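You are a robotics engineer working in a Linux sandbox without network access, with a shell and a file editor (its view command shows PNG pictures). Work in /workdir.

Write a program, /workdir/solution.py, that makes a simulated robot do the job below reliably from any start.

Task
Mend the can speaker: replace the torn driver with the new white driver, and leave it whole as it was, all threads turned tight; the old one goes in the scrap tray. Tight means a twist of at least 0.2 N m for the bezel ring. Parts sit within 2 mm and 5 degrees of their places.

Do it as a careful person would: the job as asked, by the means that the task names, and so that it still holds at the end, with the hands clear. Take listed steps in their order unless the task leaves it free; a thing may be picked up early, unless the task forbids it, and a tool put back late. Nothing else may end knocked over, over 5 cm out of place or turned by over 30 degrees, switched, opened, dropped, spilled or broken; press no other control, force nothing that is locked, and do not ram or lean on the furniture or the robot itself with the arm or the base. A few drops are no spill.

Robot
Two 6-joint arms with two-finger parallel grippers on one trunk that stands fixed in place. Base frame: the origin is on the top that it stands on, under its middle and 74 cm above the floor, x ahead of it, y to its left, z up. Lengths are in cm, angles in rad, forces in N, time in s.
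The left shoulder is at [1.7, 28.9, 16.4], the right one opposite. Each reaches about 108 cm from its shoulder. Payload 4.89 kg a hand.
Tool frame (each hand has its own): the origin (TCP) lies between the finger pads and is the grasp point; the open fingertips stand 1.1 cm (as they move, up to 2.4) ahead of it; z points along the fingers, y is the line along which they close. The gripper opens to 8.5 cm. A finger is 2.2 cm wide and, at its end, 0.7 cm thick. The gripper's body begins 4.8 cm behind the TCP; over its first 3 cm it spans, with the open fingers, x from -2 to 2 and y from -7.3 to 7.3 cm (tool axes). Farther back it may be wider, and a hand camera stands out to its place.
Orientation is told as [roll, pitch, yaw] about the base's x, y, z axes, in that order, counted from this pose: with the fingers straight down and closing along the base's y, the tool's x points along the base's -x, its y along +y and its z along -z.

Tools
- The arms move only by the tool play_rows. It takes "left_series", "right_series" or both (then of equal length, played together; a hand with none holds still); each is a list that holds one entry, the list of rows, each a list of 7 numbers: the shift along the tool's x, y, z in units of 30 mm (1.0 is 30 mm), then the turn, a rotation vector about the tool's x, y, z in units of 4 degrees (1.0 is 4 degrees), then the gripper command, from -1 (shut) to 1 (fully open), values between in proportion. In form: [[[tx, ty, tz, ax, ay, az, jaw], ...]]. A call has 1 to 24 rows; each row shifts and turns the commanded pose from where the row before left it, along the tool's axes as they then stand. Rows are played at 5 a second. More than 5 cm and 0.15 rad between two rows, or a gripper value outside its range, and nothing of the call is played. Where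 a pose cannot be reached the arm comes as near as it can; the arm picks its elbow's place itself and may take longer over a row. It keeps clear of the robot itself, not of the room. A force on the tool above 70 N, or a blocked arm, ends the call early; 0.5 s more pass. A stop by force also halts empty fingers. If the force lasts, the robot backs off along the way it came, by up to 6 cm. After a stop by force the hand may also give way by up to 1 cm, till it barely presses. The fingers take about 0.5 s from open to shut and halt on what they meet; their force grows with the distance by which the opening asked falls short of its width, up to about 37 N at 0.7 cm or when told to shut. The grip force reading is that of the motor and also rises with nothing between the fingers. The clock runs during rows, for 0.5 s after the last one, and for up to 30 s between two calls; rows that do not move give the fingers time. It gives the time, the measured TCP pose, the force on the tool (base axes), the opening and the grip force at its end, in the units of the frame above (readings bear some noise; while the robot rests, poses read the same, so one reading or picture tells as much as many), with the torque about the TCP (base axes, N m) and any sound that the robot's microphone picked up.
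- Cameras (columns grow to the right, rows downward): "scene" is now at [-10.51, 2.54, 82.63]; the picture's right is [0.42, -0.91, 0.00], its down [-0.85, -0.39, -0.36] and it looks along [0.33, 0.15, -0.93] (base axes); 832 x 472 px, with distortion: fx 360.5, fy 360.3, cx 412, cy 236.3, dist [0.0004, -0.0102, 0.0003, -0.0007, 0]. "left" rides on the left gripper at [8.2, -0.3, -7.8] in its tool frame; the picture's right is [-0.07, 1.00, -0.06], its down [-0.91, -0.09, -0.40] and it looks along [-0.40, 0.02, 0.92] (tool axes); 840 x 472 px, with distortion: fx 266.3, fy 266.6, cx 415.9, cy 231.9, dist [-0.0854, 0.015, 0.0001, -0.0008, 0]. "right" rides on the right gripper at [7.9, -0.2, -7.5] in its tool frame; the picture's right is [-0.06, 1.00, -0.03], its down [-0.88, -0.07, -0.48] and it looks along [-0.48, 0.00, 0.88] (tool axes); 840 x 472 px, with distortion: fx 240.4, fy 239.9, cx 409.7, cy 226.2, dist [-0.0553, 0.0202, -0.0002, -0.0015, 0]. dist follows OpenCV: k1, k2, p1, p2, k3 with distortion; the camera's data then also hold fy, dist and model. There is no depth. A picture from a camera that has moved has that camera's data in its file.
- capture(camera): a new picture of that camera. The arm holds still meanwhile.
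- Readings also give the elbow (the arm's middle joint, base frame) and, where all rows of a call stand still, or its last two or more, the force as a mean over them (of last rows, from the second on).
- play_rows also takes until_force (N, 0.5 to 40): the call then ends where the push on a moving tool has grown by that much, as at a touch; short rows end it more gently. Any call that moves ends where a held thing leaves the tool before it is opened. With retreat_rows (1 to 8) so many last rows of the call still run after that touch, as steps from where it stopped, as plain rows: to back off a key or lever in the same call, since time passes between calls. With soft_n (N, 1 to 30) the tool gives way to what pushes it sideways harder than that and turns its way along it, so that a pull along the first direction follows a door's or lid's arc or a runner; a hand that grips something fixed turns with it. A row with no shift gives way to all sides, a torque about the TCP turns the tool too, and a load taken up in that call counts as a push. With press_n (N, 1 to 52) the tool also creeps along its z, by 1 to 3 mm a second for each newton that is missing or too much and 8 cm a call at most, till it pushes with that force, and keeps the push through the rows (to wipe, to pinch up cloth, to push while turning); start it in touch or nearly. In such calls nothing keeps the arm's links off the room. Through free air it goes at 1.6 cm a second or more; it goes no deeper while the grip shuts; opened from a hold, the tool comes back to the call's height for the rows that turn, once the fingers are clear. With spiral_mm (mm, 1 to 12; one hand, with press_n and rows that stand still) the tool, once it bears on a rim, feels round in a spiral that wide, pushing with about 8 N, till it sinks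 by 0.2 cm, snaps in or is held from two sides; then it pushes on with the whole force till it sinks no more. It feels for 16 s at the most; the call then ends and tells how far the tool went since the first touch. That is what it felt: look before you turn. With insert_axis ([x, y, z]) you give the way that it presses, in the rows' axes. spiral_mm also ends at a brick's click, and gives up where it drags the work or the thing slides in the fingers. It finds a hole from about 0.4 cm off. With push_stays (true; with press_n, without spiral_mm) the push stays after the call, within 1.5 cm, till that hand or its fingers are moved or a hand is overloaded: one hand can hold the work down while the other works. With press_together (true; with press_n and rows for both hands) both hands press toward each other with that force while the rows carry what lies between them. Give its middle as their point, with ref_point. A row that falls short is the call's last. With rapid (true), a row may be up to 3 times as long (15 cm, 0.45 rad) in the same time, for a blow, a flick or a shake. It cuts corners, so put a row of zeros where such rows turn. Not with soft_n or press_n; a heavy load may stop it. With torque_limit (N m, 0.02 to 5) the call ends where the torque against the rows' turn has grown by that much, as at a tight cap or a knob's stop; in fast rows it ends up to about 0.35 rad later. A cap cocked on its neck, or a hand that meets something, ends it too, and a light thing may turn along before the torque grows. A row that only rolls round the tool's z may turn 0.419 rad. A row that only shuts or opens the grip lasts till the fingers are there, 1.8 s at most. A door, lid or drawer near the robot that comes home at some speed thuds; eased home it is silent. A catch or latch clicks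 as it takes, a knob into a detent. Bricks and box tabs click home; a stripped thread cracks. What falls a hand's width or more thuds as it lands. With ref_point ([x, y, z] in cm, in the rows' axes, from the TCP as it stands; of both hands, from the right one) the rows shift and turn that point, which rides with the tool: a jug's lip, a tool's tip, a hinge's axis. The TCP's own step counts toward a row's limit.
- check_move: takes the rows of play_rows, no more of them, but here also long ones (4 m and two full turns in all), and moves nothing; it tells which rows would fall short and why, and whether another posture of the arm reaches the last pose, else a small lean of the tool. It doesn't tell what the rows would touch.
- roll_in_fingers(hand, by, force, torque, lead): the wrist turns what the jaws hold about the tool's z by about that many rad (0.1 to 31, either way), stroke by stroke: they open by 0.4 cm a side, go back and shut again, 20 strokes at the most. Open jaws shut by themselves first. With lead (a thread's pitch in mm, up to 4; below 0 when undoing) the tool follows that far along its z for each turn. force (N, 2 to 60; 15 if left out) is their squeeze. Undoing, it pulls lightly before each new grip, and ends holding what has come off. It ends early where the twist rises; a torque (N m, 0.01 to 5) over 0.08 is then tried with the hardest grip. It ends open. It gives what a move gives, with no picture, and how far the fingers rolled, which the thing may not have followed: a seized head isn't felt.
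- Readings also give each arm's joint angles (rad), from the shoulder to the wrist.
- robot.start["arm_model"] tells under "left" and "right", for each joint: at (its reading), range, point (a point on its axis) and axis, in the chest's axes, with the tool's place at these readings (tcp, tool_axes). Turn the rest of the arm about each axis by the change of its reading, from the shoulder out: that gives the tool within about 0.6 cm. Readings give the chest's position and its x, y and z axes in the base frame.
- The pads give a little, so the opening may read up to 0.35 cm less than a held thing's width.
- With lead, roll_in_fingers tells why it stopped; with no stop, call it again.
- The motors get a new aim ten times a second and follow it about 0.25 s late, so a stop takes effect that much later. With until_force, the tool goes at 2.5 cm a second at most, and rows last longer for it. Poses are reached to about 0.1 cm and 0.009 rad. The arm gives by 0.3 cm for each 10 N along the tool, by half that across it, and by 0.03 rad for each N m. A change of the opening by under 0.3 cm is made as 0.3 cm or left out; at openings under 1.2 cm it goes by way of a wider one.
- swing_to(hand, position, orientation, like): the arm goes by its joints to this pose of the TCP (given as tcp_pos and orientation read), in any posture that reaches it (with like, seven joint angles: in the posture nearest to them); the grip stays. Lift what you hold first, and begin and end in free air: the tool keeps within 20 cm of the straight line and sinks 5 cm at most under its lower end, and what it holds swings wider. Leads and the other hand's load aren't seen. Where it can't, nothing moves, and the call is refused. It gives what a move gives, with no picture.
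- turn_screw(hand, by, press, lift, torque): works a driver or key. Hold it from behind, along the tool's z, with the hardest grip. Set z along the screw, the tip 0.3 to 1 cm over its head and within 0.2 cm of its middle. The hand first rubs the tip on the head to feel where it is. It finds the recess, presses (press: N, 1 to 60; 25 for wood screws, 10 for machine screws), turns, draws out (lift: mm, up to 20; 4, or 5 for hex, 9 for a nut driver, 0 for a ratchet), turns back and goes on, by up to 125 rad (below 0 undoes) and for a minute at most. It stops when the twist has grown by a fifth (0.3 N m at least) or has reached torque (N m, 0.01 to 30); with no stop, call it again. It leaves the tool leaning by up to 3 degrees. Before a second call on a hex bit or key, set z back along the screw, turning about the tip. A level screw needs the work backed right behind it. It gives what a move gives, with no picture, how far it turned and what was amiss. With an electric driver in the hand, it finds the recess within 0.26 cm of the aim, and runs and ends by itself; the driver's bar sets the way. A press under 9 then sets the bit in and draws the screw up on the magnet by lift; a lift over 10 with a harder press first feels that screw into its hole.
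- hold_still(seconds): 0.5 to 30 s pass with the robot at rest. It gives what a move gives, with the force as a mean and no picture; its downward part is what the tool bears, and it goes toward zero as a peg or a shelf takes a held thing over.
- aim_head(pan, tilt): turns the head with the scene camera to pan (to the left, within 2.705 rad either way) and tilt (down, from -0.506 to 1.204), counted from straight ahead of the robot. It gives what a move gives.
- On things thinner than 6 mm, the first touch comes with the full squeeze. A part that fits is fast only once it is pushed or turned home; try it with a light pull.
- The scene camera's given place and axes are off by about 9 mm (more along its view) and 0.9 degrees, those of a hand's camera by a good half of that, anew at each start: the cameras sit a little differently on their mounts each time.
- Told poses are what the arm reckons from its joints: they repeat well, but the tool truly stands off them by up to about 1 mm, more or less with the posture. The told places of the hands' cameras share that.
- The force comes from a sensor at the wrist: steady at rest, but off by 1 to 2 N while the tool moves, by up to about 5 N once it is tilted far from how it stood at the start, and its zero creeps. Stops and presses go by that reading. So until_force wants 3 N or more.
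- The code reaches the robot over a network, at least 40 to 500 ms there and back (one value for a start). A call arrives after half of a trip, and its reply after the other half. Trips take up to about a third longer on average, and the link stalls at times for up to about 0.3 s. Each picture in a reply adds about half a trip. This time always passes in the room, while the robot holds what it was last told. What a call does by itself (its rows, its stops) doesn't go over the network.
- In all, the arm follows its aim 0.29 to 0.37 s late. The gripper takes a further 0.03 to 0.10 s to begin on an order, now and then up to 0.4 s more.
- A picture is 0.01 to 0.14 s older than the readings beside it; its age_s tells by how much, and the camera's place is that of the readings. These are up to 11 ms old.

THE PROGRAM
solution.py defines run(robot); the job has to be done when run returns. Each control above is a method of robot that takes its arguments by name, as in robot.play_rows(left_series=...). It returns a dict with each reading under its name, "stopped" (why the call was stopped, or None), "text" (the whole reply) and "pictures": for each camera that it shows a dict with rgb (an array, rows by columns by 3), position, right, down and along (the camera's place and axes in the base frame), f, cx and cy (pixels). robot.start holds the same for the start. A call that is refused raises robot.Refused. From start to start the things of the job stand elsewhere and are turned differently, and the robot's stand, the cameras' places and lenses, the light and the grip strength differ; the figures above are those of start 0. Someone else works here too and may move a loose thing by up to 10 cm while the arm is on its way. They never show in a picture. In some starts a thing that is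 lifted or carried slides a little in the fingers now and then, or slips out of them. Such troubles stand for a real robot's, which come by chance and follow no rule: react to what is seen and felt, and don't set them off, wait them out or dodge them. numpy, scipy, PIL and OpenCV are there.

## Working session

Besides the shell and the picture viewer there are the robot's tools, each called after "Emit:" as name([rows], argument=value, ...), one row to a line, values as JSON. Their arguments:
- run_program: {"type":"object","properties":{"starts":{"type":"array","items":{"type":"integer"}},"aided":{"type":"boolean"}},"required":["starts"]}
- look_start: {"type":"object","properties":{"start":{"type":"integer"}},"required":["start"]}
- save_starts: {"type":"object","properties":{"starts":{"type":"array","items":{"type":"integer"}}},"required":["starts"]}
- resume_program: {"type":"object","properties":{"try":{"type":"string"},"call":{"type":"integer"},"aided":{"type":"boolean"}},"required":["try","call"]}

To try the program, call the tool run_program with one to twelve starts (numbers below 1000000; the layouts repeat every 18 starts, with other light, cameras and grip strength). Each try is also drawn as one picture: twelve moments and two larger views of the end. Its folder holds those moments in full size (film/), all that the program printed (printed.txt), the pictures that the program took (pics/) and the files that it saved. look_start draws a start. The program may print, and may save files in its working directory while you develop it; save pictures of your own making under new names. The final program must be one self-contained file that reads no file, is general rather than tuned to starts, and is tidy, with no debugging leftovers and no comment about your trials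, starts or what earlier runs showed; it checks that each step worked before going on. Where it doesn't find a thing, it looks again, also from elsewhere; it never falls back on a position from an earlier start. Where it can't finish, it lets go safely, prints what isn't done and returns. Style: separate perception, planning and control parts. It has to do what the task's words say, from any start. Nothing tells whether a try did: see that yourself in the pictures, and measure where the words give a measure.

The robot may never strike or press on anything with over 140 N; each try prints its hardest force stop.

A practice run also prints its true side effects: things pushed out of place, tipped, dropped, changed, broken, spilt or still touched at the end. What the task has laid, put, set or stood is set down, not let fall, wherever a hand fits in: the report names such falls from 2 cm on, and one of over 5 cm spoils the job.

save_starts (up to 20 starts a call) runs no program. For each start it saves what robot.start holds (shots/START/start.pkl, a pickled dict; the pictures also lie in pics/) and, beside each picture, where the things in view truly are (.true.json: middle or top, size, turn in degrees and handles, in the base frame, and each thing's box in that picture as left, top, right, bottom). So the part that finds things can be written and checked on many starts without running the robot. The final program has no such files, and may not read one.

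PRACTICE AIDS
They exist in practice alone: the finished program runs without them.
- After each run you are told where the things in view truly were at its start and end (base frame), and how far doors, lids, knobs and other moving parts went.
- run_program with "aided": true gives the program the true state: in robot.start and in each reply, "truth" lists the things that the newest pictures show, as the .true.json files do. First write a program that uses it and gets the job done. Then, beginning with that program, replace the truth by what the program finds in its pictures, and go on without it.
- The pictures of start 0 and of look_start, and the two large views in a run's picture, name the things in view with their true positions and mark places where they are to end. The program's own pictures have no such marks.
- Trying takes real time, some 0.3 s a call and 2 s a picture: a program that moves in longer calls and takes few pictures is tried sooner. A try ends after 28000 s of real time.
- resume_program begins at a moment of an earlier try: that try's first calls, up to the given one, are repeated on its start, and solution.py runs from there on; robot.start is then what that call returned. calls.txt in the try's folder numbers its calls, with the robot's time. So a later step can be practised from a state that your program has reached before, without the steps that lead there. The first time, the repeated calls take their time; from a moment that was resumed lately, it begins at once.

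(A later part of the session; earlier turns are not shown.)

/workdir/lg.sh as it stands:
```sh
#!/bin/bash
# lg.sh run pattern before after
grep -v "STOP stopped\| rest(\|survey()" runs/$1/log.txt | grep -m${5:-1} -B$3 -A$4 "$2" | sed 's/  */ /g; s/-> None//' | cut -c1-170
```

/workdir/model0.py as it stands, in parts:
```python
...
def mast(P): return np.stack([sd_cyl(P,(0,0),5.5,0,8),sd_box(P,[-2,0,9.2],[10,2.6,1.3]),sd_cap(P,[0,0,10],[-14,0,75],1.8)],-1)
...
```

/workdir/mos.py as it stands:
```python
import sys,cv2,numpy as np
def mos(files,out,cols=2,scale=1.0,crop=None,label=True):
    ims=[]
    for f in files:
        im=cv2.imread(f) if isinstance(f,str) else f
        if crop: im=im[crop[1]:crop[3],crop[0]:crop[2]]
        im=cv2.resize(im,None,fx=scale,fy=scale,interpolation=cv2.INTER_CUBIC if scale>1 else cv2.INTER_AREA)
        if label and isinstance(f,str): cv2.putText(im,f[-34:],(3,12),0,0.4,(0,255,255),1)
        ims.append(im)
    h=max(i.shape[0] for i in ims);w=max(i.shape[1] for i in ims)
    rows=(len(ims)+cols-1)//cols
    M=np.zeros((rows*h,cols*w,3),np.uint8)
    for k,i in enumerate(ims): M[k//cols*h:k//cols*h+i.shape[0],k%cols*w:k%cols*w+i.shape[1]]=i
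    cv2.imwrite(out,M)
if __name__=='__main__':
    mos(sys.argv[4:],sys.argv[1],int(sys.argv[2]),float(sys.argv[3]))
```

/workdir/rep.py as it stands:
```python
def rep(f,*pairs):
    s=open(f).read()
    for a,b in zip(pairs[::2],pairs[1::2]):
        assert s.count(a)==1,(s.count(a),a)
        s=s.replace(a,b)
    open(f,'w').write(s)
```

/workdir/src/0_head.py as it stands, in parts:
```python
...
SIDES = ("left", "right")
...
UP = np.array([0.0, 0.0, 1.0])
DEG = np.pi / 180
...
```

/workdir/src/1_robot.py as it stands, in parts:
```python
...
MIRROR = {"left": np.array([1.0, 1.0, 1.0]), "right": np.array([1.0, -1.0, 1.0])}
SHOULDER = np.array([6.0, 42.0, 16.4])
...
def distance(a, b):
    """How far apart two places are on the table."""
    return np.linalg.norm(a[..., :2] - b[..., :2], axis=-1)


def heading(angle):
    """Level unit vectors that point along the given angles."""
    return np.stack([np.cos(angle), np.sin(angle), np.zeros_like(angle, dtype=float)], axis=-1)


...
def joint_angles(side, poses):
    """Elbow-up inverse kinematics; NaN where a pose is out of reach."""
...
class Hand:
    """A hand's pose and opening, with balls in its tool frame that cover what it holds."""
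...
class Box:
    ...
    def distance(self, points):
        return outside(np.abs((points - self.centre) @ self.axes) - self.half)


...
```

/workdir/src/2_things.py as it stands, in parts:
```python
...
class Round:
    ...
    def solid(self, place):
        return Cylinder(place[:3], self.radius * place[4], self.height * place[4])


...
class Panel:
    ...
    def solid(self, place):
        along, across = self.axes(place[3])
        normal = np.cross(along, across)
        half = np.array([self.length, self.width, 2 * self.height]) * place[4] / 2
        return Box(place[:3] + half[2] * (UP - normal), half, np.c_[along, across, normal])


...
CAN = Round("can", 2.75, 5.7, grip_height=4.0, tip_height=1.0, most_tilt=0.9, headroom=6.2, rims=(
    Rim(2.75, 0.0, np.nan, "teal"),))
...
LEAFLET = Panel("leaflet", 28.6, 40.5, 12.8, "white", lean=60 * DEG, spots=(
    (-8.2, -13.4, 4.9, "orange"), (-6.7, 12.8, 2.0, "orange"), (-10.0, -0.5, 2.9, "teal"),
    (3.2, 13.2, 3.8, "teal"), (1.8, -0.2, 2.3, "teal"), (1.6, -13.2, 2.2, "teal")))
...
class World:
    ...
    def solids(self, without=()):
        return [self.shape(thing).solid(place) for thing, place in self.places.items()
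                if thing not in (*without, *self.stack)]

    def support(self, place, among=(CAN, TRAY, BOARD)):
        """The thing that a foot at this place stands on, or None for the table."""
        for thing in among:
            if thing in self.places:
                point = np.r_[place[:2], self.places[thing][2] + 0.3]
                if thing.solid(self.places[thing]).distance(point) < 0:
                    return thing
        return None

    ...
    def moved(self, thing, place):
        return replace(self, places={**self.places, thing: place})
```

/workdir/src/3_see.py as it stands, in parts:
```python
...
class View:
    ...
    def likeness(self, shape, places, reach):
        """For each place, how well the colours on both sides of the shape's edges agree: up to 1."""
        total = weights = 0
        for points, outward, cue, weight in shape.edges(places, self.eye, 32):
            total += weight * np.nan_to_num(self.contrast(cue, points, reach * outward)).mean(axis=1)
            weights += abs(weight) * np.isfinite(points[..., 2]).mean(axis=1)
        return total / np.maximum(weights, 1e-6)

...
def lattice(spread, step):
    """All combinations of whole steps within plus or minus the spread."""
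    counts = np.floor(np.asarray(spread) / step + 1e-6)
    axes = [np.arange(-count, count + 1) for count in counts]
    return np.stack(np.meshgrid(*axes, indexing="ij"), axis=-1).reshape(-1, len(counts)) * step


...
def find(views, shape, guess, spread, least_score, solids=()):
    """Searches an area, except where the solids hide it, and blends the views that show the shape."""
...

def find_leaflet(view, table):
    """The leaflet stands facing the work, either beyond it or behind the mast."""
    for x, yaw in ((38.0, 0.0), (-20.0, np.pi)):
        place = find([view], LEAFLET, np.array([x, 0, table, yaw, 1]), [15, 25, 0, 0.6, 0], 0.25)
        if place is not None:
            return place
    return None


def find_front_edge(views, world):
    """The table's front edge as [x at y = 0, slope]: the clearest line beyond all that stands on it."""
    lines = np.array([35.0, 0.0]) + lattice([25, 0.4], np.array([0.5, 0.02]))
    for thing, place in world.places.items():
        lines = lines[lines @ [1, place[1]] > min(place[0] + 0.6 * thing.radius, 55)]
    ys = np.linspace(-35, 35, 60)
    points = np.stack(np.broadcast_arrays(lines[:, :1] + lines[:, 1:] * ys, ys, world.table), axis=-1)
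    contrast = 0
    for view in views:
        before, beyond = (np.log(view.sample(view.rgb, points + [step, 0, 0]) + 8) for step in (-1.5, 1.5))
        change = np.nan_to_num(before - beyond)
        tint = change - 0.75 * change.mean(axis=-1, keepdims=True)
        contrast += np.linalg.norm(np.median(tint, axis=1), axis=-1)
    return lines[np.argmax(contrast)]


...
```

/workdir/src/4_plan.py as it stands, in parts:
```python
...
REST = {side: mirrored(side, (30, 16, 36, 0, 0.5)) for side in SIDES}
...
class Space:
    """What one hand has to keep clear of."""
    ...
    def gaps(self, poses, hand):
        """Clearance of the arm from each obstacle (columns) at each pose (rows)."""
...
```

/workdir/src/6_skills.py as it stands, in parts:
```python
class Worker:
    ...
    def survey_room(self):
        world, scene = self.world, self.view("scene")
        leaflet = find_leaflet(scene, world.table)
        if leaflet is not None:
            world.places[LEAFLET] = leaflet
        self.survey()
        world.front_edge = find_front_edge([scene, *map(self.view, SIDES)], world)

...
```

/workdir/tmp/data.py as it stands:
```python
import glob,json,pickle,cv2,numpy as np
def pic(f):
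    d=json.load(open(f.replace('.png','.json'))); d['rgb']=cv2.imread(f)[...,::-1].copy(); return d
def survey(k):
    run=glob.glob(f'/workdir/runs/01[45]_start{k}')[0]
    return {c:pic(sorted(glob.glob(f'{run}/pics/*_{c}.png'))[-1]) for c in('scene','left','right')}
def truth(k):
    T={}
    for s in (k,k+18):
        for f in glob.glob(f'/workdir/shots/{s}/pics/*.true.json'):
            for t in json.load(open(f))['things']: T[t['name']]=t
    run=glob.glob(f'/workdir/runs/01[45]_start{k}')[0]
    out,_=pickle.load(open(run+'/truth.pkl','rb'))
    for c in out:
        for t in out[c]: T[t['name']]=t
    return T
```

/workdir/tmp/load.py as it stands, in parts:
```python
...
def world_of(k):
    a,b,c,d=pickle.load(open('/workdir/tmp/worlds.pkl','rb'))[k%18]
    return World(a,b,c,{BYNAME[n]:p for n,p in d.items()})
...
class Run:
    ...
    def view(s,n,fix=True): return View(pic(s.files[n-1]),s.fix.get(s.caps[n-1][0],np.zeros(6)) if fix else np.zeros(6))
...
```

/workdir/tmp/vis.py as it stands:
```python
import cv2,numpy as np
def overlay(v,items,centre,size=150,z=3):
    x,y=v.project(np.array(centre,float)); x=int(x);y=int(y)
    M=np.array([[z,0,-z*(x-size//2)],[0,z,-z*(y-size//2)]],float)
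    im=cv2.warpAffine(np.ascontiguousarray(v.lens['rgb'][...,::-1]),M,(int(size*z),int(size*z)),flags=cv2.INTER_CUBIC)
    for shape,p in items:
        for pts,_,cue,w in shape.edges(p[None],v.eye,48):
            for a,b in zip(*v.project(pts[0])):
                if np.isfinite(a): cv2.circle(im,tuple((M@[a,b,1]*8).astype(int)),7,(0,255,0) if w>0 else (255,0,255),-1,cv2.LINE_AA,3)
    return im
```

```bash
cd /workdir; grep -a "found spares" runs/035_start114/log.txt | head -3 | cut -c1-120; ./lg.sh 035_start117 "FAIL" 12 30 | grep -a "look\|lower\|truth\|FAIL\|shut_on\|Vise\|found\|Carry" | cut -c1-150; echo; ./lg.sh 035_start120 "FAIL" 12 0 | cut -c1-150; echo; ./lg.sh 035_start122 "FAIL" 8 0 | cut -c1-150
```

```text
   9.5 #8      found spares board pic 2 [ 11.85 -17.55   0.     1.53   1.04] err [-0.35 -0.15  0.6 ]
  86.0 #43      found spares board pic 19 [ 12.38 -17.25  -0.66  -0.04   1.04] err [ 0.18  0.15 -0.06]
 134.3 #69 truth can speaker [21.0, 0.0, 2.1] yaw -132.0 tilt 0
 134.3 #69 truth domed grille [21.0, 0.0, 6.0] yaw -132.0 tilt 0
 134.3 #69 truth bezel ring [21.0, 0.0, 5.4] yaw -132.0 tilt 0
 134.3 #70 Vise(left t63 y70 30..110)
 140.2 #73 look can pic 28 moved [ 0.01 -0.01 0. ] err [ 0.05 -0.01 -0. ] score 0.92
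 146.6 #75 FAIL reach_for(left can 1.22 1.10) the left hand was held up (stopped in row 19 (left hand): the force on the tool changed by as much as wa
 153.1 #80 FAIL take_off_ring() there is no room for both hands at the can
 153.1 #84 Vise(left t63 y70 30..110)
 162.3 #87 look can pic 35 moved [-0.03 0.02 0. ] err [ 0.01 0.01 -0. ] score 0.91
 172.4 #92 shut_on(left can)  w 5.36 [21.33 0.82 1.87 1.22 1.1 ] [-1.1 -1.6 4. ]

 69.8 #39 go(right [ 30. -16. 36. -0. 0.5])  
 72.5 #40 go(left [30. 16. 36. 0. 0.5])  
 72.5 #40 mount (array([-0.14, -0.16, -0.06]), array([ 0.16, 0.29, -0.67])) (array([-0.05, -0.15, 0.02]), array([0.31, 0.12, 0.62])) [13.89 3.32 6.8 ]
 72.5 #40 survey_room()
 72.5 #43 found scrap tray pic 19 [ 9.45 -18. -0.69 1.45 0.99] err [ 0.05 -0.2 0.01]
 72.5 #43 found spares board pic 19 [ 5.62 20.17 -0.69 0.06 1.05] err [-0.08 -0.33 0.01]
 72.5 #43 found white driver pic 19 [13.7 15.5 0.21 0. 1. ] err [-0.2 0. 0.01]
 72.5 #43 note_places([. .] [scrap tray spares board can]) -> [] 
 72.5 #47 note_places([. .] [scrap tray spares board can]) -> [] 
 72.5 #47 make_room()
 72.5 #49 note_places([. .] [scrap tray spares board can]) -> [] 
 72.5 #49 take_off_ring()
 72.5 #49 FAIL take_off_ring() there is no room for both hands at the can

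 156.7 #69 take_off_ring()
 156.7 #69 Vise(left t63 y15 -30..60)
 156.7 #69 close_in()
 156.7 #69 reach_for(left can 0.26 1.10)
 163.1 #71 go(left [20.16 4.75 13.06 0.26 1.1 ])  
 163.1 #72 sight(can)
 163.1 #72 look can pic 27 moved [-0.02 -0. 0. ] err [0.06 0.02 0.07] score 0.92
 173.1 #76 shut_on(left can)  w 6.05 [17.73 4.1 2.65 0.26 1.1 ] [ 0.5 -3.5 2. ]
 174.4 #77 FAIL go(right [16.81 3.86 11.39 0.26 -0.35]) there is no clear way for the right hand
```

```bash
cd /workdir && cat > tmp/t5.py <<'EOF'
exec(open('/workdir/tmp/load.py').read())
def err(p,t):
    yaw=(t['yaw']+90)*DEG; h=heading(yaw); front=np.array(t['centre'])-h*t['size'][1]/2
    est=p[:3]-heading(p[3])*LEAFLET.length*p[4]/4
    return np.array([(est-front)@h,(est-front)@heading(yaw+np.pi/2),((p[3]-yaw+np.pi)%(2*np.pi)-np.pi)/DEG,p[4]*40.5-t['size'][0]])
if __name__=='__main__':
  for d in sorted(glob.glob('/workdir/runs/03[45]_*')):
    r=Run(d); n=[i+1 for i,c in enumerate(r.caps) if c[0]=='scene'][1]; t=r.caps[n+1][1].get('leaflet')
    if not t or t['centre'][0]<0: continue
    tb=t['foot_top_z'][0]; p=find_leaflet(r.view(n),tb); V=[r.view(n+1),r.view(n+2)]
    P=p+lattice([2.4,2.4,0,.06,.06],np.array([.3,.4,1,.015,.015]))
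    S=sum(np.concatenate([v.likeness(LEAFLET,c,0.35) for c in np.array_split(P,20)]) for v in V); q=P[S.argmax()]
    print(d[-3:],err(p,t),err(q,t),'%.2f'%S.max())
EOF
python3 tmp/t5.py
```

```text
105 [-0.6  -0.89  0.45 -0.04] [-0.19 -0.03  0.45  0.57] 1.12
107 [ 1.72 -0.55  1.09  0.23] [ 0.05 -0.09  0.23  0.23] 0.89
110 [ 0.32  0.34 -0.27  0.23] [ 0.01 -0.05 -0.27  0.23] 0.89
111 [-1.59 -1.19  0.15  0.74] [-0.09  0.14  0.15  0.13] 0.76
115 [ 0.68  1.   -0.95  0.6 ] [-0.08  0.27 -0.09  0.6 ] 0.90
116 [-0.57  0.59 -0.67  1.34] [-0.    0.24 -0.67  0.12] 1.03
117 [ 1.32  1.71 -0.89  0.81] [-0.23 -0.15 -0.03  0.2 ] 1.00
119 [-1.52  0.89 -1.05  0.67] [-0.34  0.96 -0.19  0.67] 0.71
120 [-1.45  0.61  0.04  0.3 ] [-0.45  0.19  0.04 -0.31] 0.84
123 [0.88 2.45 0.45 0.7 ] [ 0.05  0.04 -0.41  0.09] 1.04
```

```bash
cd /workdir && python3 - <<'EOF'
from rep import rep
rep('src/3_see.py', '''def find_leaflet(view, table):
    """The leaflet stands facing the work, either beyond it or behind the mast."""
    for x, yaw in ((38.0, 0.0), (-20.0, np.pi)):
        place = find([view], LEAFLET, np.array([x, 0, table, yaw, 1]), [15, 25, 0, 0.6, 0], 0.25)
        if place is not None:
            return place
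    return None
''', '''def find_leaflet(overview, views, table):
    """The leaflet stands facing the work, beyond it or behind the mast; the views show only parts of it."""
    for x, yaw in ((38.0, 0.0), (-20.0, np.pi)):
        place = find([overview], LEAFLET, np.array([x, 0, table, yaw, 1]), [15, 25, 0, 0.6, 0], 0.25)
        if place is not None:
            for reach in (0.7, 0.3):
                places = place + lattice([5, 5, 0, 2, 2], 1) * reach * [1, 1, 0, 0.04, 0.04]
                place = places[np.argmax(sum(view.likeness(LEAFLET, places, reach) for view in views))]
            return place
    return None
''')
rep('src/6_skills.py', '''        world, scene = self.world, self.view("scene")
        leaflet = find_leaflet(scene, world.table)
''', '''        world, views = self.world, [self.view(camera) for camera in ("scene", *SIDES)]
        leaflet = find_leaflet(views[0], views[1:], world.table)
''', 'find_front_edge([scene, *map(self.view, SIDES)], world)', 'find_front_edge(views, world)')
rep('src/2_things.py', 'distance(point) < 0:', 'distance(point) < 0.8:')
EOF
cat > tmp/t6.py <<'EOF'
exec(open('/workdir/tmp/t5.py').read().split("if __name__")[0])
for d in sorted(glob.glob('/workdir/runs/03[45]_*')):
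    r=Run(d); n=[i+1 for i,c in enumerate(r.caps) if c[0]=='scene'][1]; t=r.caps[-1][1].get('leaflet')
    if not t: continue
    t=next(c[1]['leaflet'] for c in r.caps if 'leaflet' in c[1])
    tb=t['foot_top_z'][0]; V=[r.view(n+1),r.view(n+2)]; t0=time.time(); p=find_leaflet(r.view(n),V,tb)
    print(d[-3:],t['centre'][0],err(p,t),'%.2f'%sum(v.likeness(LEAFLET,p[None],.3)[0] for v in V),'%.1f'%(time.time()-t0))
EOF
python3 tmp/t6.py
```

```text
104 -15.5 [-0.21  0.34 -1.06  0.11] 0.50 0.8
105 36.4 [-0.06 -0.12  0.45  0.45] 1.05 0.5
106 -17.0 [-0.13  0.07  0.09  0.09] 0.21 0.8
107 44.9 [0.07 0.24 0.18 0.23] 0.89 0.5
108 -19.0 [-0.14  0.32  0.09 -0.15] 0.33 0.8
109 -21.6 [-0.54 -0.3   1.01 -0.17] 0.27 0.8
110 44.2 [ 0.01 -0.05 -0.27  0.23] 0.83 0.5
111 46.2 [ 0.04 -0.04  0.15  0.57] 0.71 0.5
112 -21.4 [-0.22  0.28 -0.26  0.12] 0.40 0.8
114 -15.5 [ 0.07  0.2  -0.46  0.2 ] 0.58 0.8
115 42.4 [-0.21  0.36 -0.26  0.6 ] 0.82 0.5
116 40.1 [-0.02  0.24 -0.67  0.2 ] 0.98 0.5
117 37.1 [-0.17  0.08 -0.21  0.32] 0.97 0.5
118 -18.7 [ 0.03  0.23 -0.69  0.53] 0.39 0.8
119 39.0 [-0.5   0.93 -0.14  0.51] 0.65 0.5
120 33.5 [-0.43 -0.11  0.04  0.14] 0.84 0.5
121 -15.7 [-0.08  0.71 -2.06 -0.08] 0.32 0.8
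122 -15.5 [ 0.13 -0.01 -0.6  -0.05] 0.63 0.8
123 36.4 [-0.17  0.03 -0.46  0.21] 1.00 0.5
```

```bash
cd /workdir && cat > tmp/t4.py <<'EOF'
exec(open('/workdir/tmp/load.py').read())
w=world_of(14); w=w.moved(CAN,np.array([17,3.8,w.table,0,w.scale]))
r=Run('035_start122'); n=[i+1 for i,c in enumerate(r.caps) if c[0]=='scene'][1]
w.places[LEAFLET]=find_leaflet(r.view(n),[r.view(n+1),r.view(n+2)],w.table)
sp=Space('right',w.table,w.solids(),Hand(np.array([17.73,4.1,2.65,.26,1.1]),6),[])
h=Hand(REST['right'],7.4); P=np.linspace(REST['right'],[16.81,3.86,11.39,.26,-.35],9)
print(np.c_[sp.gaps(P,h)[:,[0,10,11,13]],joint_angles('right',P)[:,:3]])
pans=np.arange(0.3,1.8,.15); print(np.c_[pans,LEAFLET.solid(w.places[LEAFLET]).distance((SHOULDER+15*np.cross(heading(-pans),UP))*MIRROR['right'])-7.5].T)
EOF
python3 tmp/t4.py
```

```text
[[ 4.45  2.84 21.45  7.87  0.32 -0.14  1.63]
 [ 3.36  5.83 17.97  8.07  0.42 -0.19  1.74]
 [ 2.25  4.35 14.77  8.17  0.52 -0.22  1.85]
 [ 1.19  3.09 12.11  8.16  0.63 -0.23  1.95]
 [ 0.33  2.38  8.32  8.03  0.75 -0.22  2.04]
 [-0.1   2.6   4.31  7.74  0.87 -0.19  2.11]
 [ 0.06  4.06  0.98  7.32  0.98 -0.12  2.17]
 [ 0.81  6.93  1.21  6.75  1.09 -0.04  2.22]
 [ 2.01  8.83  4.08  6.04  1.2   0.08  2.24]]
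[[0.3  0.45 0.6  0.75 0.9  1.05 1.2  1.35 1.5  1.65]
 [5.66 3.87 2.32 1.21 0.79 1.19 2.33 4.   5.99 8.15]]
```

```bash
cd /workdir && ls && wc -l src/*.py && cat src/0_head.py src/1_robot.py src/2_things.py
```

```text
build.sh
cal.py
cal2.py
ex0.py
kin.py
lg.sh
lib0.py
m0.py
model0.py
mos.py
pics
rep.py
runs
shots
solution.py
src
start0
t1.py
tmp
   33 src/0_head.py
  169 src/1_robot.py
  186 src/2_things.py
  253 src/3_see.py
  152 src/4_plan.py
  193 src/4b_grasp.py
  108 src/5_control.py
  366 src/6_skills.py
  174 src/7_job.py
   95 src/dev_log.py
   10 src/dev_probe.py
   21 src/dev_survey.py
   14 src/dev_truth.py
 1774 total
"""Mend the can speaker: swap its torn driver for the white one.

Lengths are in cm, angles in rad, forces in N and torques in N m.  A hand's pose is the array
[x, y, z, yaw, tilt] of its TCP: the fingers always close along a level line, and a positive tilt
leans the hand toward the yaw direction with its camera on the upper side.
"""
from contextlib import suppress
from dataclasses import dataclass, field, replace
from functools import partial

import cv2
import numpy as np
from scipy.optimize import least_squares
from scipy.spatial.transform import Rotation

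SIDES = ("left", "right")
OTHER = {"left": "right", "right": "left"}
UP = np.array([0.0, 0.0, 1.0])
DEG = np.pi / 180


class Failure(Exception):
    """A step did not work."""


class Blocked(Failure):
    """A hand could not go on from this pose."""

    def __init__(self, side, pose, reason):
        super().__init__(f"the {side} hand was held up ({reason})")
        self.side, self.pose = side, pose


# ======================================================================================
# Model of the robot
# ======================================================================================

FULL_OPENING = 8.5
FINGERS_DOWN = np.diag([-1.0, 1.0, -1.0])
MIRROR = {"left": np.array([1.0, 1.0, 1.0]), "right": np.array([1.0, -1.0, 1.0])}
SHOULDER = np.array([6.0, 42.0, 16.4])
UPPER_ARM, FOREARM, WRIST_OFFSET, WRIST_LINK, HAND_LENGTH = 42.5, 39.2, 13.4, 10.0, 24.2
JOINT_RANGE = np.array([[-2.8, 2.8], [-1.5, 1.8], [0.3, 2.8], [-1.0, 4.6], [0.3, 2.8], [-2.95, 2.95]])
LINK_RADII = (9.4, 7.0, 7.5, 6.5, 5.3, 5.0, 5.0, 4.6)
LINK_BALLS = (3, 3, 9, 4, 10, 4, 4, 4)
BALL_MARGINS = np.repeat((0.0, 2.1, 2.1, 2.1, 4.0, 0.0, 0.0, 0.0), LINK_BALLS)   # kept by the robot itself
LINK_OF_BALL = np.repeat(np.arange(len(LINK_BALLS)), LINK_BALLS)


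def dot(a, b):
    return np.sum(a * b, axis=-1)


def distance(a, b):
    """How far apart two places are on the table."""
    return np.linalg.norm(a[..., :2] - b[..., :2], axis=-1)


def heading(angle):
    """Level unit vectors that point along the given angles."""
    return np.stack([np.cos(angle), np.sin(angle), np.zeros_like(angle, dtype=float)], axis=-1)


def tool_axes(poses):
    """The tool's x, y and z axes as columns, for one pose or many."""
    return Rotation.from_euler("ZY", np.asarray(poses)[..., 3:5]).as_matrix() @ FINGERS_DOWN


def shifted(poses, shift):
    return poses + np.asarray(shift) @ np.eye(3, 5)


def mirrored(side, left_pose):
    sign = MIRROR[side][1]
    return np.multiply(left_pose, [1, sign, 1, sign, 1])


def fingertip_reach(opening):
    """How far the fingertips stand ahead of the TCP; they swing on an arc as the jaws move."""
    swing = 0.6556 - (FULL_OPENING - opening) / 11.43
    return 1.1 + 5.45 * (np.sqrt(1 - swing ** 2) - 0.755)


def joint_angles(side, poses):
    """Elbow-up inverse kinematics; NaN where a pose is out of reach."""
    axes = tool_axes(poses)
    x, z = axes[:, :, 0] * MIRROR[side], axes[:, :, 2] * MIRROR[side]
    wrist = poses[:, :3] * MIRROR[side] - HAND_LENGTH * z - SHOULDER
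    with np.errstate(invalid="ignore"):
        pan = np.arctan2(wrist[:, 1], wrist[:, 0])
        pan += np.arcsin(WRIST_OFFSET / np.hypot(wrist[:, 0], wrist[:, 1]))
        ahead = heading(pan)
        pitch = np.arctan2(-dot(z, ahead), -z[:, 2])
        link = np.cos(pitch)[:, None] * ahead - np.sin(pitch)[:, None] * UP
        end = wrist - WRIST_LINK * link
        out, high = dot(end, ahead), end[:, 2]
        elbow = np.arccos((out ** 2 + high ** 2 - UPPER_ARM ** 2 - FOREARM ** 2) / (2 * UPPER_ARM * FOREARM))
        lift = np.arctan2(out, high) - np.arctan2(FOREARM * np.sin(elbow), UPPER_ARM + FOREARM * np.cos(elbow))
        bend = np.arccos(-dot(z, np.cross(UP, ahead)))
        roll = np.arctan2(dot(x, np.cross(z, link)), -dot(x, link))
    return np.c_[-pan, lift, elbow, lift + elbow - pitch, bend, roll]


def unwound(side, poses):
    """The same poses with the yaw counted as the wrist winds, so that they can be blended."""
    joints = np.nan_to_num(joint_angles(side, poses))
    wound = (joints[:, 5] - joints[:, 0]) * MIRROR[side][1]
    result = poses.copy()
    result[:, 3] += 2 * np.pi * np.round((wound - poses[:, 3]) / (2 * np.pi))
    return result


def hand_balls(opening):
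    """Balls [x, y, z, radius] in the tool frame that cover the gripper and its camera."""
    tip, half = fingertip_reach(opening), opening / 2
    one_side = [[x, half + 0.7, tip - back, 0.7] for back in (0.7, 1.65, 2.6, 3.6) for x in (-0.5, 0.5)]
    one_side += [[0, half + 0.7, tip - 5, 1.5], [0, half + 2.1, tip - 5.4, 1.5],
                 [0, half / 2 + 3.7, tip / 2 - 7, 1.5], [0, half / 7 + 5, tip - 9.9, 1.5],
                 [0, half / 3 + 1.3, -6.4, 2.1], [0, 2.6, -8.8, 2.3],
                 [-4.3, 0.8, -9, 1.45], [-4.3, 0.8, -11, 1.45]]
    middle = [[0, 0, -6.6, 2.1], [0, 0, -10.6, 3.8], [0, 0, -13, 3.9], [8.5, -0.2, -9, 1.9], [5.8, 0, -10.3, 1.2]]
    return np.vstack([one_side, np.array(one_side) * [1, -1, 1, 1], middle])


def arm_balls(side, poses, carried):
    """Centres (pose, ball, xyz) and radii of balls that cover an arm and the balls it carries."""
    joints = joint_angles(side, poses)
    axes = tool_axes(poses)
    ahead = heading(-joints[:, 0])
    inward = np.cross(ahead, UP)

    def pitched(angle):
        return np.sin(angle)[:, None] * ahead + np.cos(angle)[:, None] * UP

    upper = pitched(joints[:, 1])
    fore = pitched(joints[:, 1] + joints[:, 2])
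    link = pitched(joints[:, 1] + joints[:, 2] - joints[:, 3] + np.pi / 2)
    along = axes[:, :, 2] * MIRROR[side]
    shoulder = np.broadcast_to(SHOULDER, ahead.shape)
    elbow = shoulder + 0.7 * inward + UPPER_ARM * upper
    wrist1 = elbow + FOREARM * fore
    wrist2 = wrist1 + 12.7 * inward
    wrist3 = wrist2 + WRIST_LINK * link
    links = [(shoulder - 12 * UP, shoulder + UP),
             (shoulder + 5 * inward, shoulder + 15 * inward),
             (shoulder + 15 * inward - 2.5 * upper, shoulder + 15 * inward + UPPER_ARM * upper),
             (elbow + inward, elbow + 12 * inward),
             (elbow + 3 * fore, wrist1 - 2 * fore),
             (wrist1 - 2 * inward, wrist2 - 3 * inward),
             (wrist2 - 2 * link, wrist3 - 2 * link),
             (wrist3 - 2 * along, wrist3 + 8 * along)]
    centres = [np.linspace(a, b, count, axis=1) * MIRROR[side] for (a, b), count in zip(links, LINK_BALLS)]
    centres.append(poses[:, None, :3] + carried[:, :3] @ axes.transpose(0, 2, 1))
    return np.concatenate(centres, axis=1), np.r_[np.repeat(LINK_RADII, LINK_BALLS), carried[:, 3]]


@dataclass
class Hand:
    """A hand's pose and opening, with balls in its tool frame that cover what it holds."""
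    pose: np.ndarray
    opening: float = FULL_OPENING
    load: np.ndarray = field(default_factory=lambda: np.zeros((0, 4)))

    def balls(self):
        return np.vstack([hand_balls(self.opening), self.load])


def outside(excess):
    """Signed distance from a solid, given the excess over its half size along each axis."""
    return np.linalg.norm(np.maximum(excess, 0), axis=-1) + np.minimum(excess.max(axis=-1), 0)


@dataclass
class Box:
    centre: np.ndarray
    half: np.ndarray
    axes: np.ndarray = field(default_factory=lambda: np.eye(3))

    def distance(self, points):
        return outside(np.abs((points - self.centre) @ self.axes) - self.half)


@dataclass
class Cylinder:
    foot: np.ndarray
    radius: float
    height: float
    axis: np.ndarray = field(default_factory=UP.copy)

    def distance(self, points):
        along = (points - self.foot) @ self.axis
        across = np.linalg.norm(points - self.foot - along[..., None] * self.axis, axis=-1)
        return outside(np.stack([across - self.radius, np.abs(along - self.height / 2) - self.height / 2], -1))


MAST = (Cylinder(np.array([0, 0, -1.0]), 6.5, 2.0),
        Cylinder(np.zeros(3), 5.7, 8.0),
        Box(np.array([-2.0, 0, 9.2]), np.array([10.2, 2.8, 1.5])),
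        Cylinder(np.array([0, 0, 10.0]), 2.5, 75.0, np.array([-0.21, 0, 0.978])),
        Cylinder(np.array([-13.0, 0, 76.0]), 8.0, 14.0))


# ======================================================================================
# Models of the things.  A thing's place is the array [x, y, z, yaw, scale] of its foot.
# ======================================================================================

@dataclass(frozen=True)
class Rim:
    """A circular edge with more of a colour cue inside than outside (less, if weight < 0).

    It shows at the height `near` where the wall faces the camera and at `far` elsewhere;
    NaN stands for a side on which it does not show.
    """
    radius: float
    near: float
    far: float
    cue: str
    weight: float = 1.0


@dataclass(frozen=True, eq=False)
class Round:
    """An upright round part, at scale 1."""
    name: str
    radius: float
    height: float
    rims: tuple
    seat: float = 0.0          # height of its foot in the whole speaker
    grip_height: float = 0.0   # where the pads press on it
    tip_height: float = 0.0    # how far down the fingertips may reach
    most_tilt: float = 0.25    # how far the hand may lean as it grips
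    headroom: float = 3.4      # how far the hand has to rise from its grip to be clear
    colourless: bool = False   # whether its rim is white or grey
    bore: float = 3.85         # opening at which both fingertips land on its top
    proud: float = 0.0         # how far above its seat it rests when it is only laid on

    def edges(self, places, eye, count):
        outward = heading(np.linspace(0, 2 * np.pi, count, endpoint=False))
        foot, scale = places[:, None, :3], places[:, None, 4:]
        facing = ((eye - places[:, :3]) @ outward.T)[..., None] / scale
        for rim in self.rims:
            height = np.where(facing > rim.radius, rim.near, rim.far)
            yield foot + scale * (rim.radius * outward + height * UP), outward, rim.cue, rim.weight

    def solid(self, place):
        return Cylinder(place[:3], self.radius * place[4], self.height * place[4])


@dataclass(frozen=True, eq=False)
class Panel:
    """A rectangular face whose middle is at the given height; it may lean up toward its yaw."""
    name: str
    length: float
    width: float
    height: float
    cue: str
    lean: float = 0.0
    spots: tuple = ()          # round prints on it: (along, across, radius, cue)
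    wall: float = 0.0          # how far its sides reach down from the face

    @property
    def radius(self):
        return np.hypot(self.length, self.width) / 2

    def axes(self, yaw):
        along = np.cos(self.lean) * heading(yaw) + np.sin(self.lean) * UP
        return along, heading(yaw + np.pi / 2)

    def edges(self, places, eye, count):
        along, across = self.axes(places[:, None, 3])
        foot, scale = places[:, None, :3], places[:, None, 4:]
        spread = np.linspace(-0.42, 0.42, count // 4)[:, None]
        for outward, depth, side in ((along, self.length, across * self.width), (across, self.width, along * self.length)):
            for sign in (-1, 1):
                points = foot + scale * (self.height * UP + sign * outward * depth / 2 + spread * side)
                points[..., 2] -= self.wall * (dot(eye - points, sign * outward) > 0)
                yield points, sign * outward, self.cue, 1.0
        angles = np.linspace(0, 2 * np.pi, count // 4, endpoint=False)[:, None]
        outward = np.cos(angles) * along + np.sin(angles) * across
        for up, aside, radius, cue in self.spots:
            yield foot + scale * (self.height * UP + up * along + aside * across + radius * outward), outward, cue, 1.0

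    def solid(self, place):
        along, across = self.axes(place[3])
        normal = np.cross(along, across)
        half = np.array([self.length, self.width, 2 * self.height]) * place[4] / 2
        return Box(place[:3] + half[2] * (UP - normal), half, np.c_[along, across, normal])


def driver(name, cue):
    return Round(name, 2.18, 2.6, (Rim(1.82, 2.58, 2.58, cue, -1.0),), seat=3.9, grip_height=2.3, tip_height=1.95)


WHITE_DRIVER = replace(driver("white driver", "white"), most_tilt=0.65, colourless=True)
TORN_DRIVER = driver("torn driver", "orange")
BRASS_DRIVER = driver("brass driver", "light")
GRILLE = Round("grille", 2.39, 1.3, seat=6.2, grip_height=0.5, tip_height=0.15, colourless=True, bore=0.0, rims=(
    Rim(2.38, 0.93, 0.93, "any"), Rim(1.8, 1.28, 1.28, "any", 0.4), Rim(1.57, 1.3, 1.3, "light", -0.3)))
RING = Round("bezel ring", 2.79, 2.4, seat=5.1, grip_height=1.6, tip_height=0.3, proud=0.36, rims=(
    Rim(2.74, 0.0, 2.4, "orange"), Rim(1.93, 2.4, np.nan, "orange", -1.0)))
CAN = Round("can", 2.75, 5.7, grip_height=4.0, tip_height=1.0, most_tilt=0.9, headroom=6.2, rims=(
    Rim(2.75, 0.0, np.nan, "teal"),))
CAN_FOOT = replace(CAN, grip_height=2.2, tip_height=0.6, headroom=8.2)
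CAN_NECK = Rim(2.42, 5.05, np.nan, "teal", -1.0)
CAN_BORE = Rim(1.78, 5.65, 5.05, "teal")
RING_LIP = Rim(1.93, np.nan, 7.5, "orange", -1.0)
TRAY = Panel("scrap tray", 12.0, 9.8, 1.9, "yellow", wall=1.9)
TRAY_FLOOR = 0.4
BOARD = Panel("spares board", 17.0, 17.0, 0.9, "light")
LEAFLET = Panel("leaflet", 28.6, 40.5, 12.8, "white", lean=60 * DEG, spots=(
    (-8.2, -13.4, 4.9, "orange"), (-6.7, 12.8, 2.0, "orange"), (-10.0, -0.5, 2.9, "teal"),
    (3.2, 13.2, 3.8, "teal"), (1.8, -0.2, 2.3, "teal"), (1.6, -13.2, 2.2, "teal")))


def can_with(parts):
    """The can with the given parts stacked on it, as one shape."""
    rims = (*CAN.rims, RING_LIP if RING in parts else CAN_NECK)
    if not parts:
        return replace(CAN, rims=(*rims, CAN_BORE))
    top = parts[-1]
    raised = (replace(rim, near=rim.near + top.seat, far=rim.far + top.seat) for rim in top.rims)
    return replace(CAN, height=top.seat + top.height, rims=(*rims, *raised))


SPEAKER = can_with([TORN_DRIVER, GRILLE, RING])
MENDED = [WHITE_DRIVER, GRILLE, RING]
PARTS = (RING, TORN_DRIVER, WHITE_DRIVER, GRILLE)
LOOSE_THINGS = (TRAY, BOARD, CAN, *PARTS, BRASS_DRIVER)
TIGHT = 0.2
THREAD_TURN, THREAD_LEAD = 640 * DEG, 0.2 / (2 * np.pi)


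@dataclass
class World:
    """What is known about the things.

    `stack` lists the parts on the can; one that also has a place of its own is not properly seated.
    `snags` are the occasions on which a hand was held up by something that the model lacks.
    """
    table: float = 0.0
    scale: float = 1.03
    front_edge: np.ndarray = None
    places: dict = field(default_factory=dict)
    stack: list = field(default_factory=lambda: [TORN_DRIVER, GRILLE, RING])
    snags: list = field(default_factory=list)

    def shape(self, thing):
        return can_with(self.stack) if thing is CAN else thing

    def seat(self, part):
        return shifted(self.places[CAN], part.seat * self.scale * UP)

    def place(self, thing):
        return self.places[thing] if thing in self.places else self.seat(thing)

    def remove(self, part):
        self.places.pop(part, None)
        self.stack = [other for other in self.stack if other is not part]

    def resize(self, table, scale):
        """Takes over better figures for the table's height and the size of the speaker's parts."""
        for thing, place in self.places.items():
            place[2] += table - self.table
            place[4] = scale if isinstance(thing, Round) else place[4]
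        self.table, self.scale = table, scale

    def solids(self, without=()):
        return [self.shape(thing).solid(place) for thing, place in self.places.items()
                if thing not in (*without, *self.stack)]

    def support(self, place, among=(CAN, TRAY, BOARD)):
        """The thing that a foot at this place stands on, or None for the table."""
        for thing in among:
            if thing in self.places:
                point = np.r_[place[:2], self.places[thing][2] + 0.3]
                if thing.solid(self.places[thing]).distance(point) < 0.8:
                    return thing
        return None

    def standing(self, spot):
        """The place of a part that stands at this spot, on the table or on what lies there."""
        rise = {None: 0.0, TRAY: TRAY_FLOOR, BOARD: BOARD.height}[self.support(spot, (TRAY, BOARD))]
        return np.array([spot[0], spot[1], self.table + rise, 0.0, self.scale])

    def moved(self, thing, place):
        return replace(self, places={**self.places, thing: place})
```

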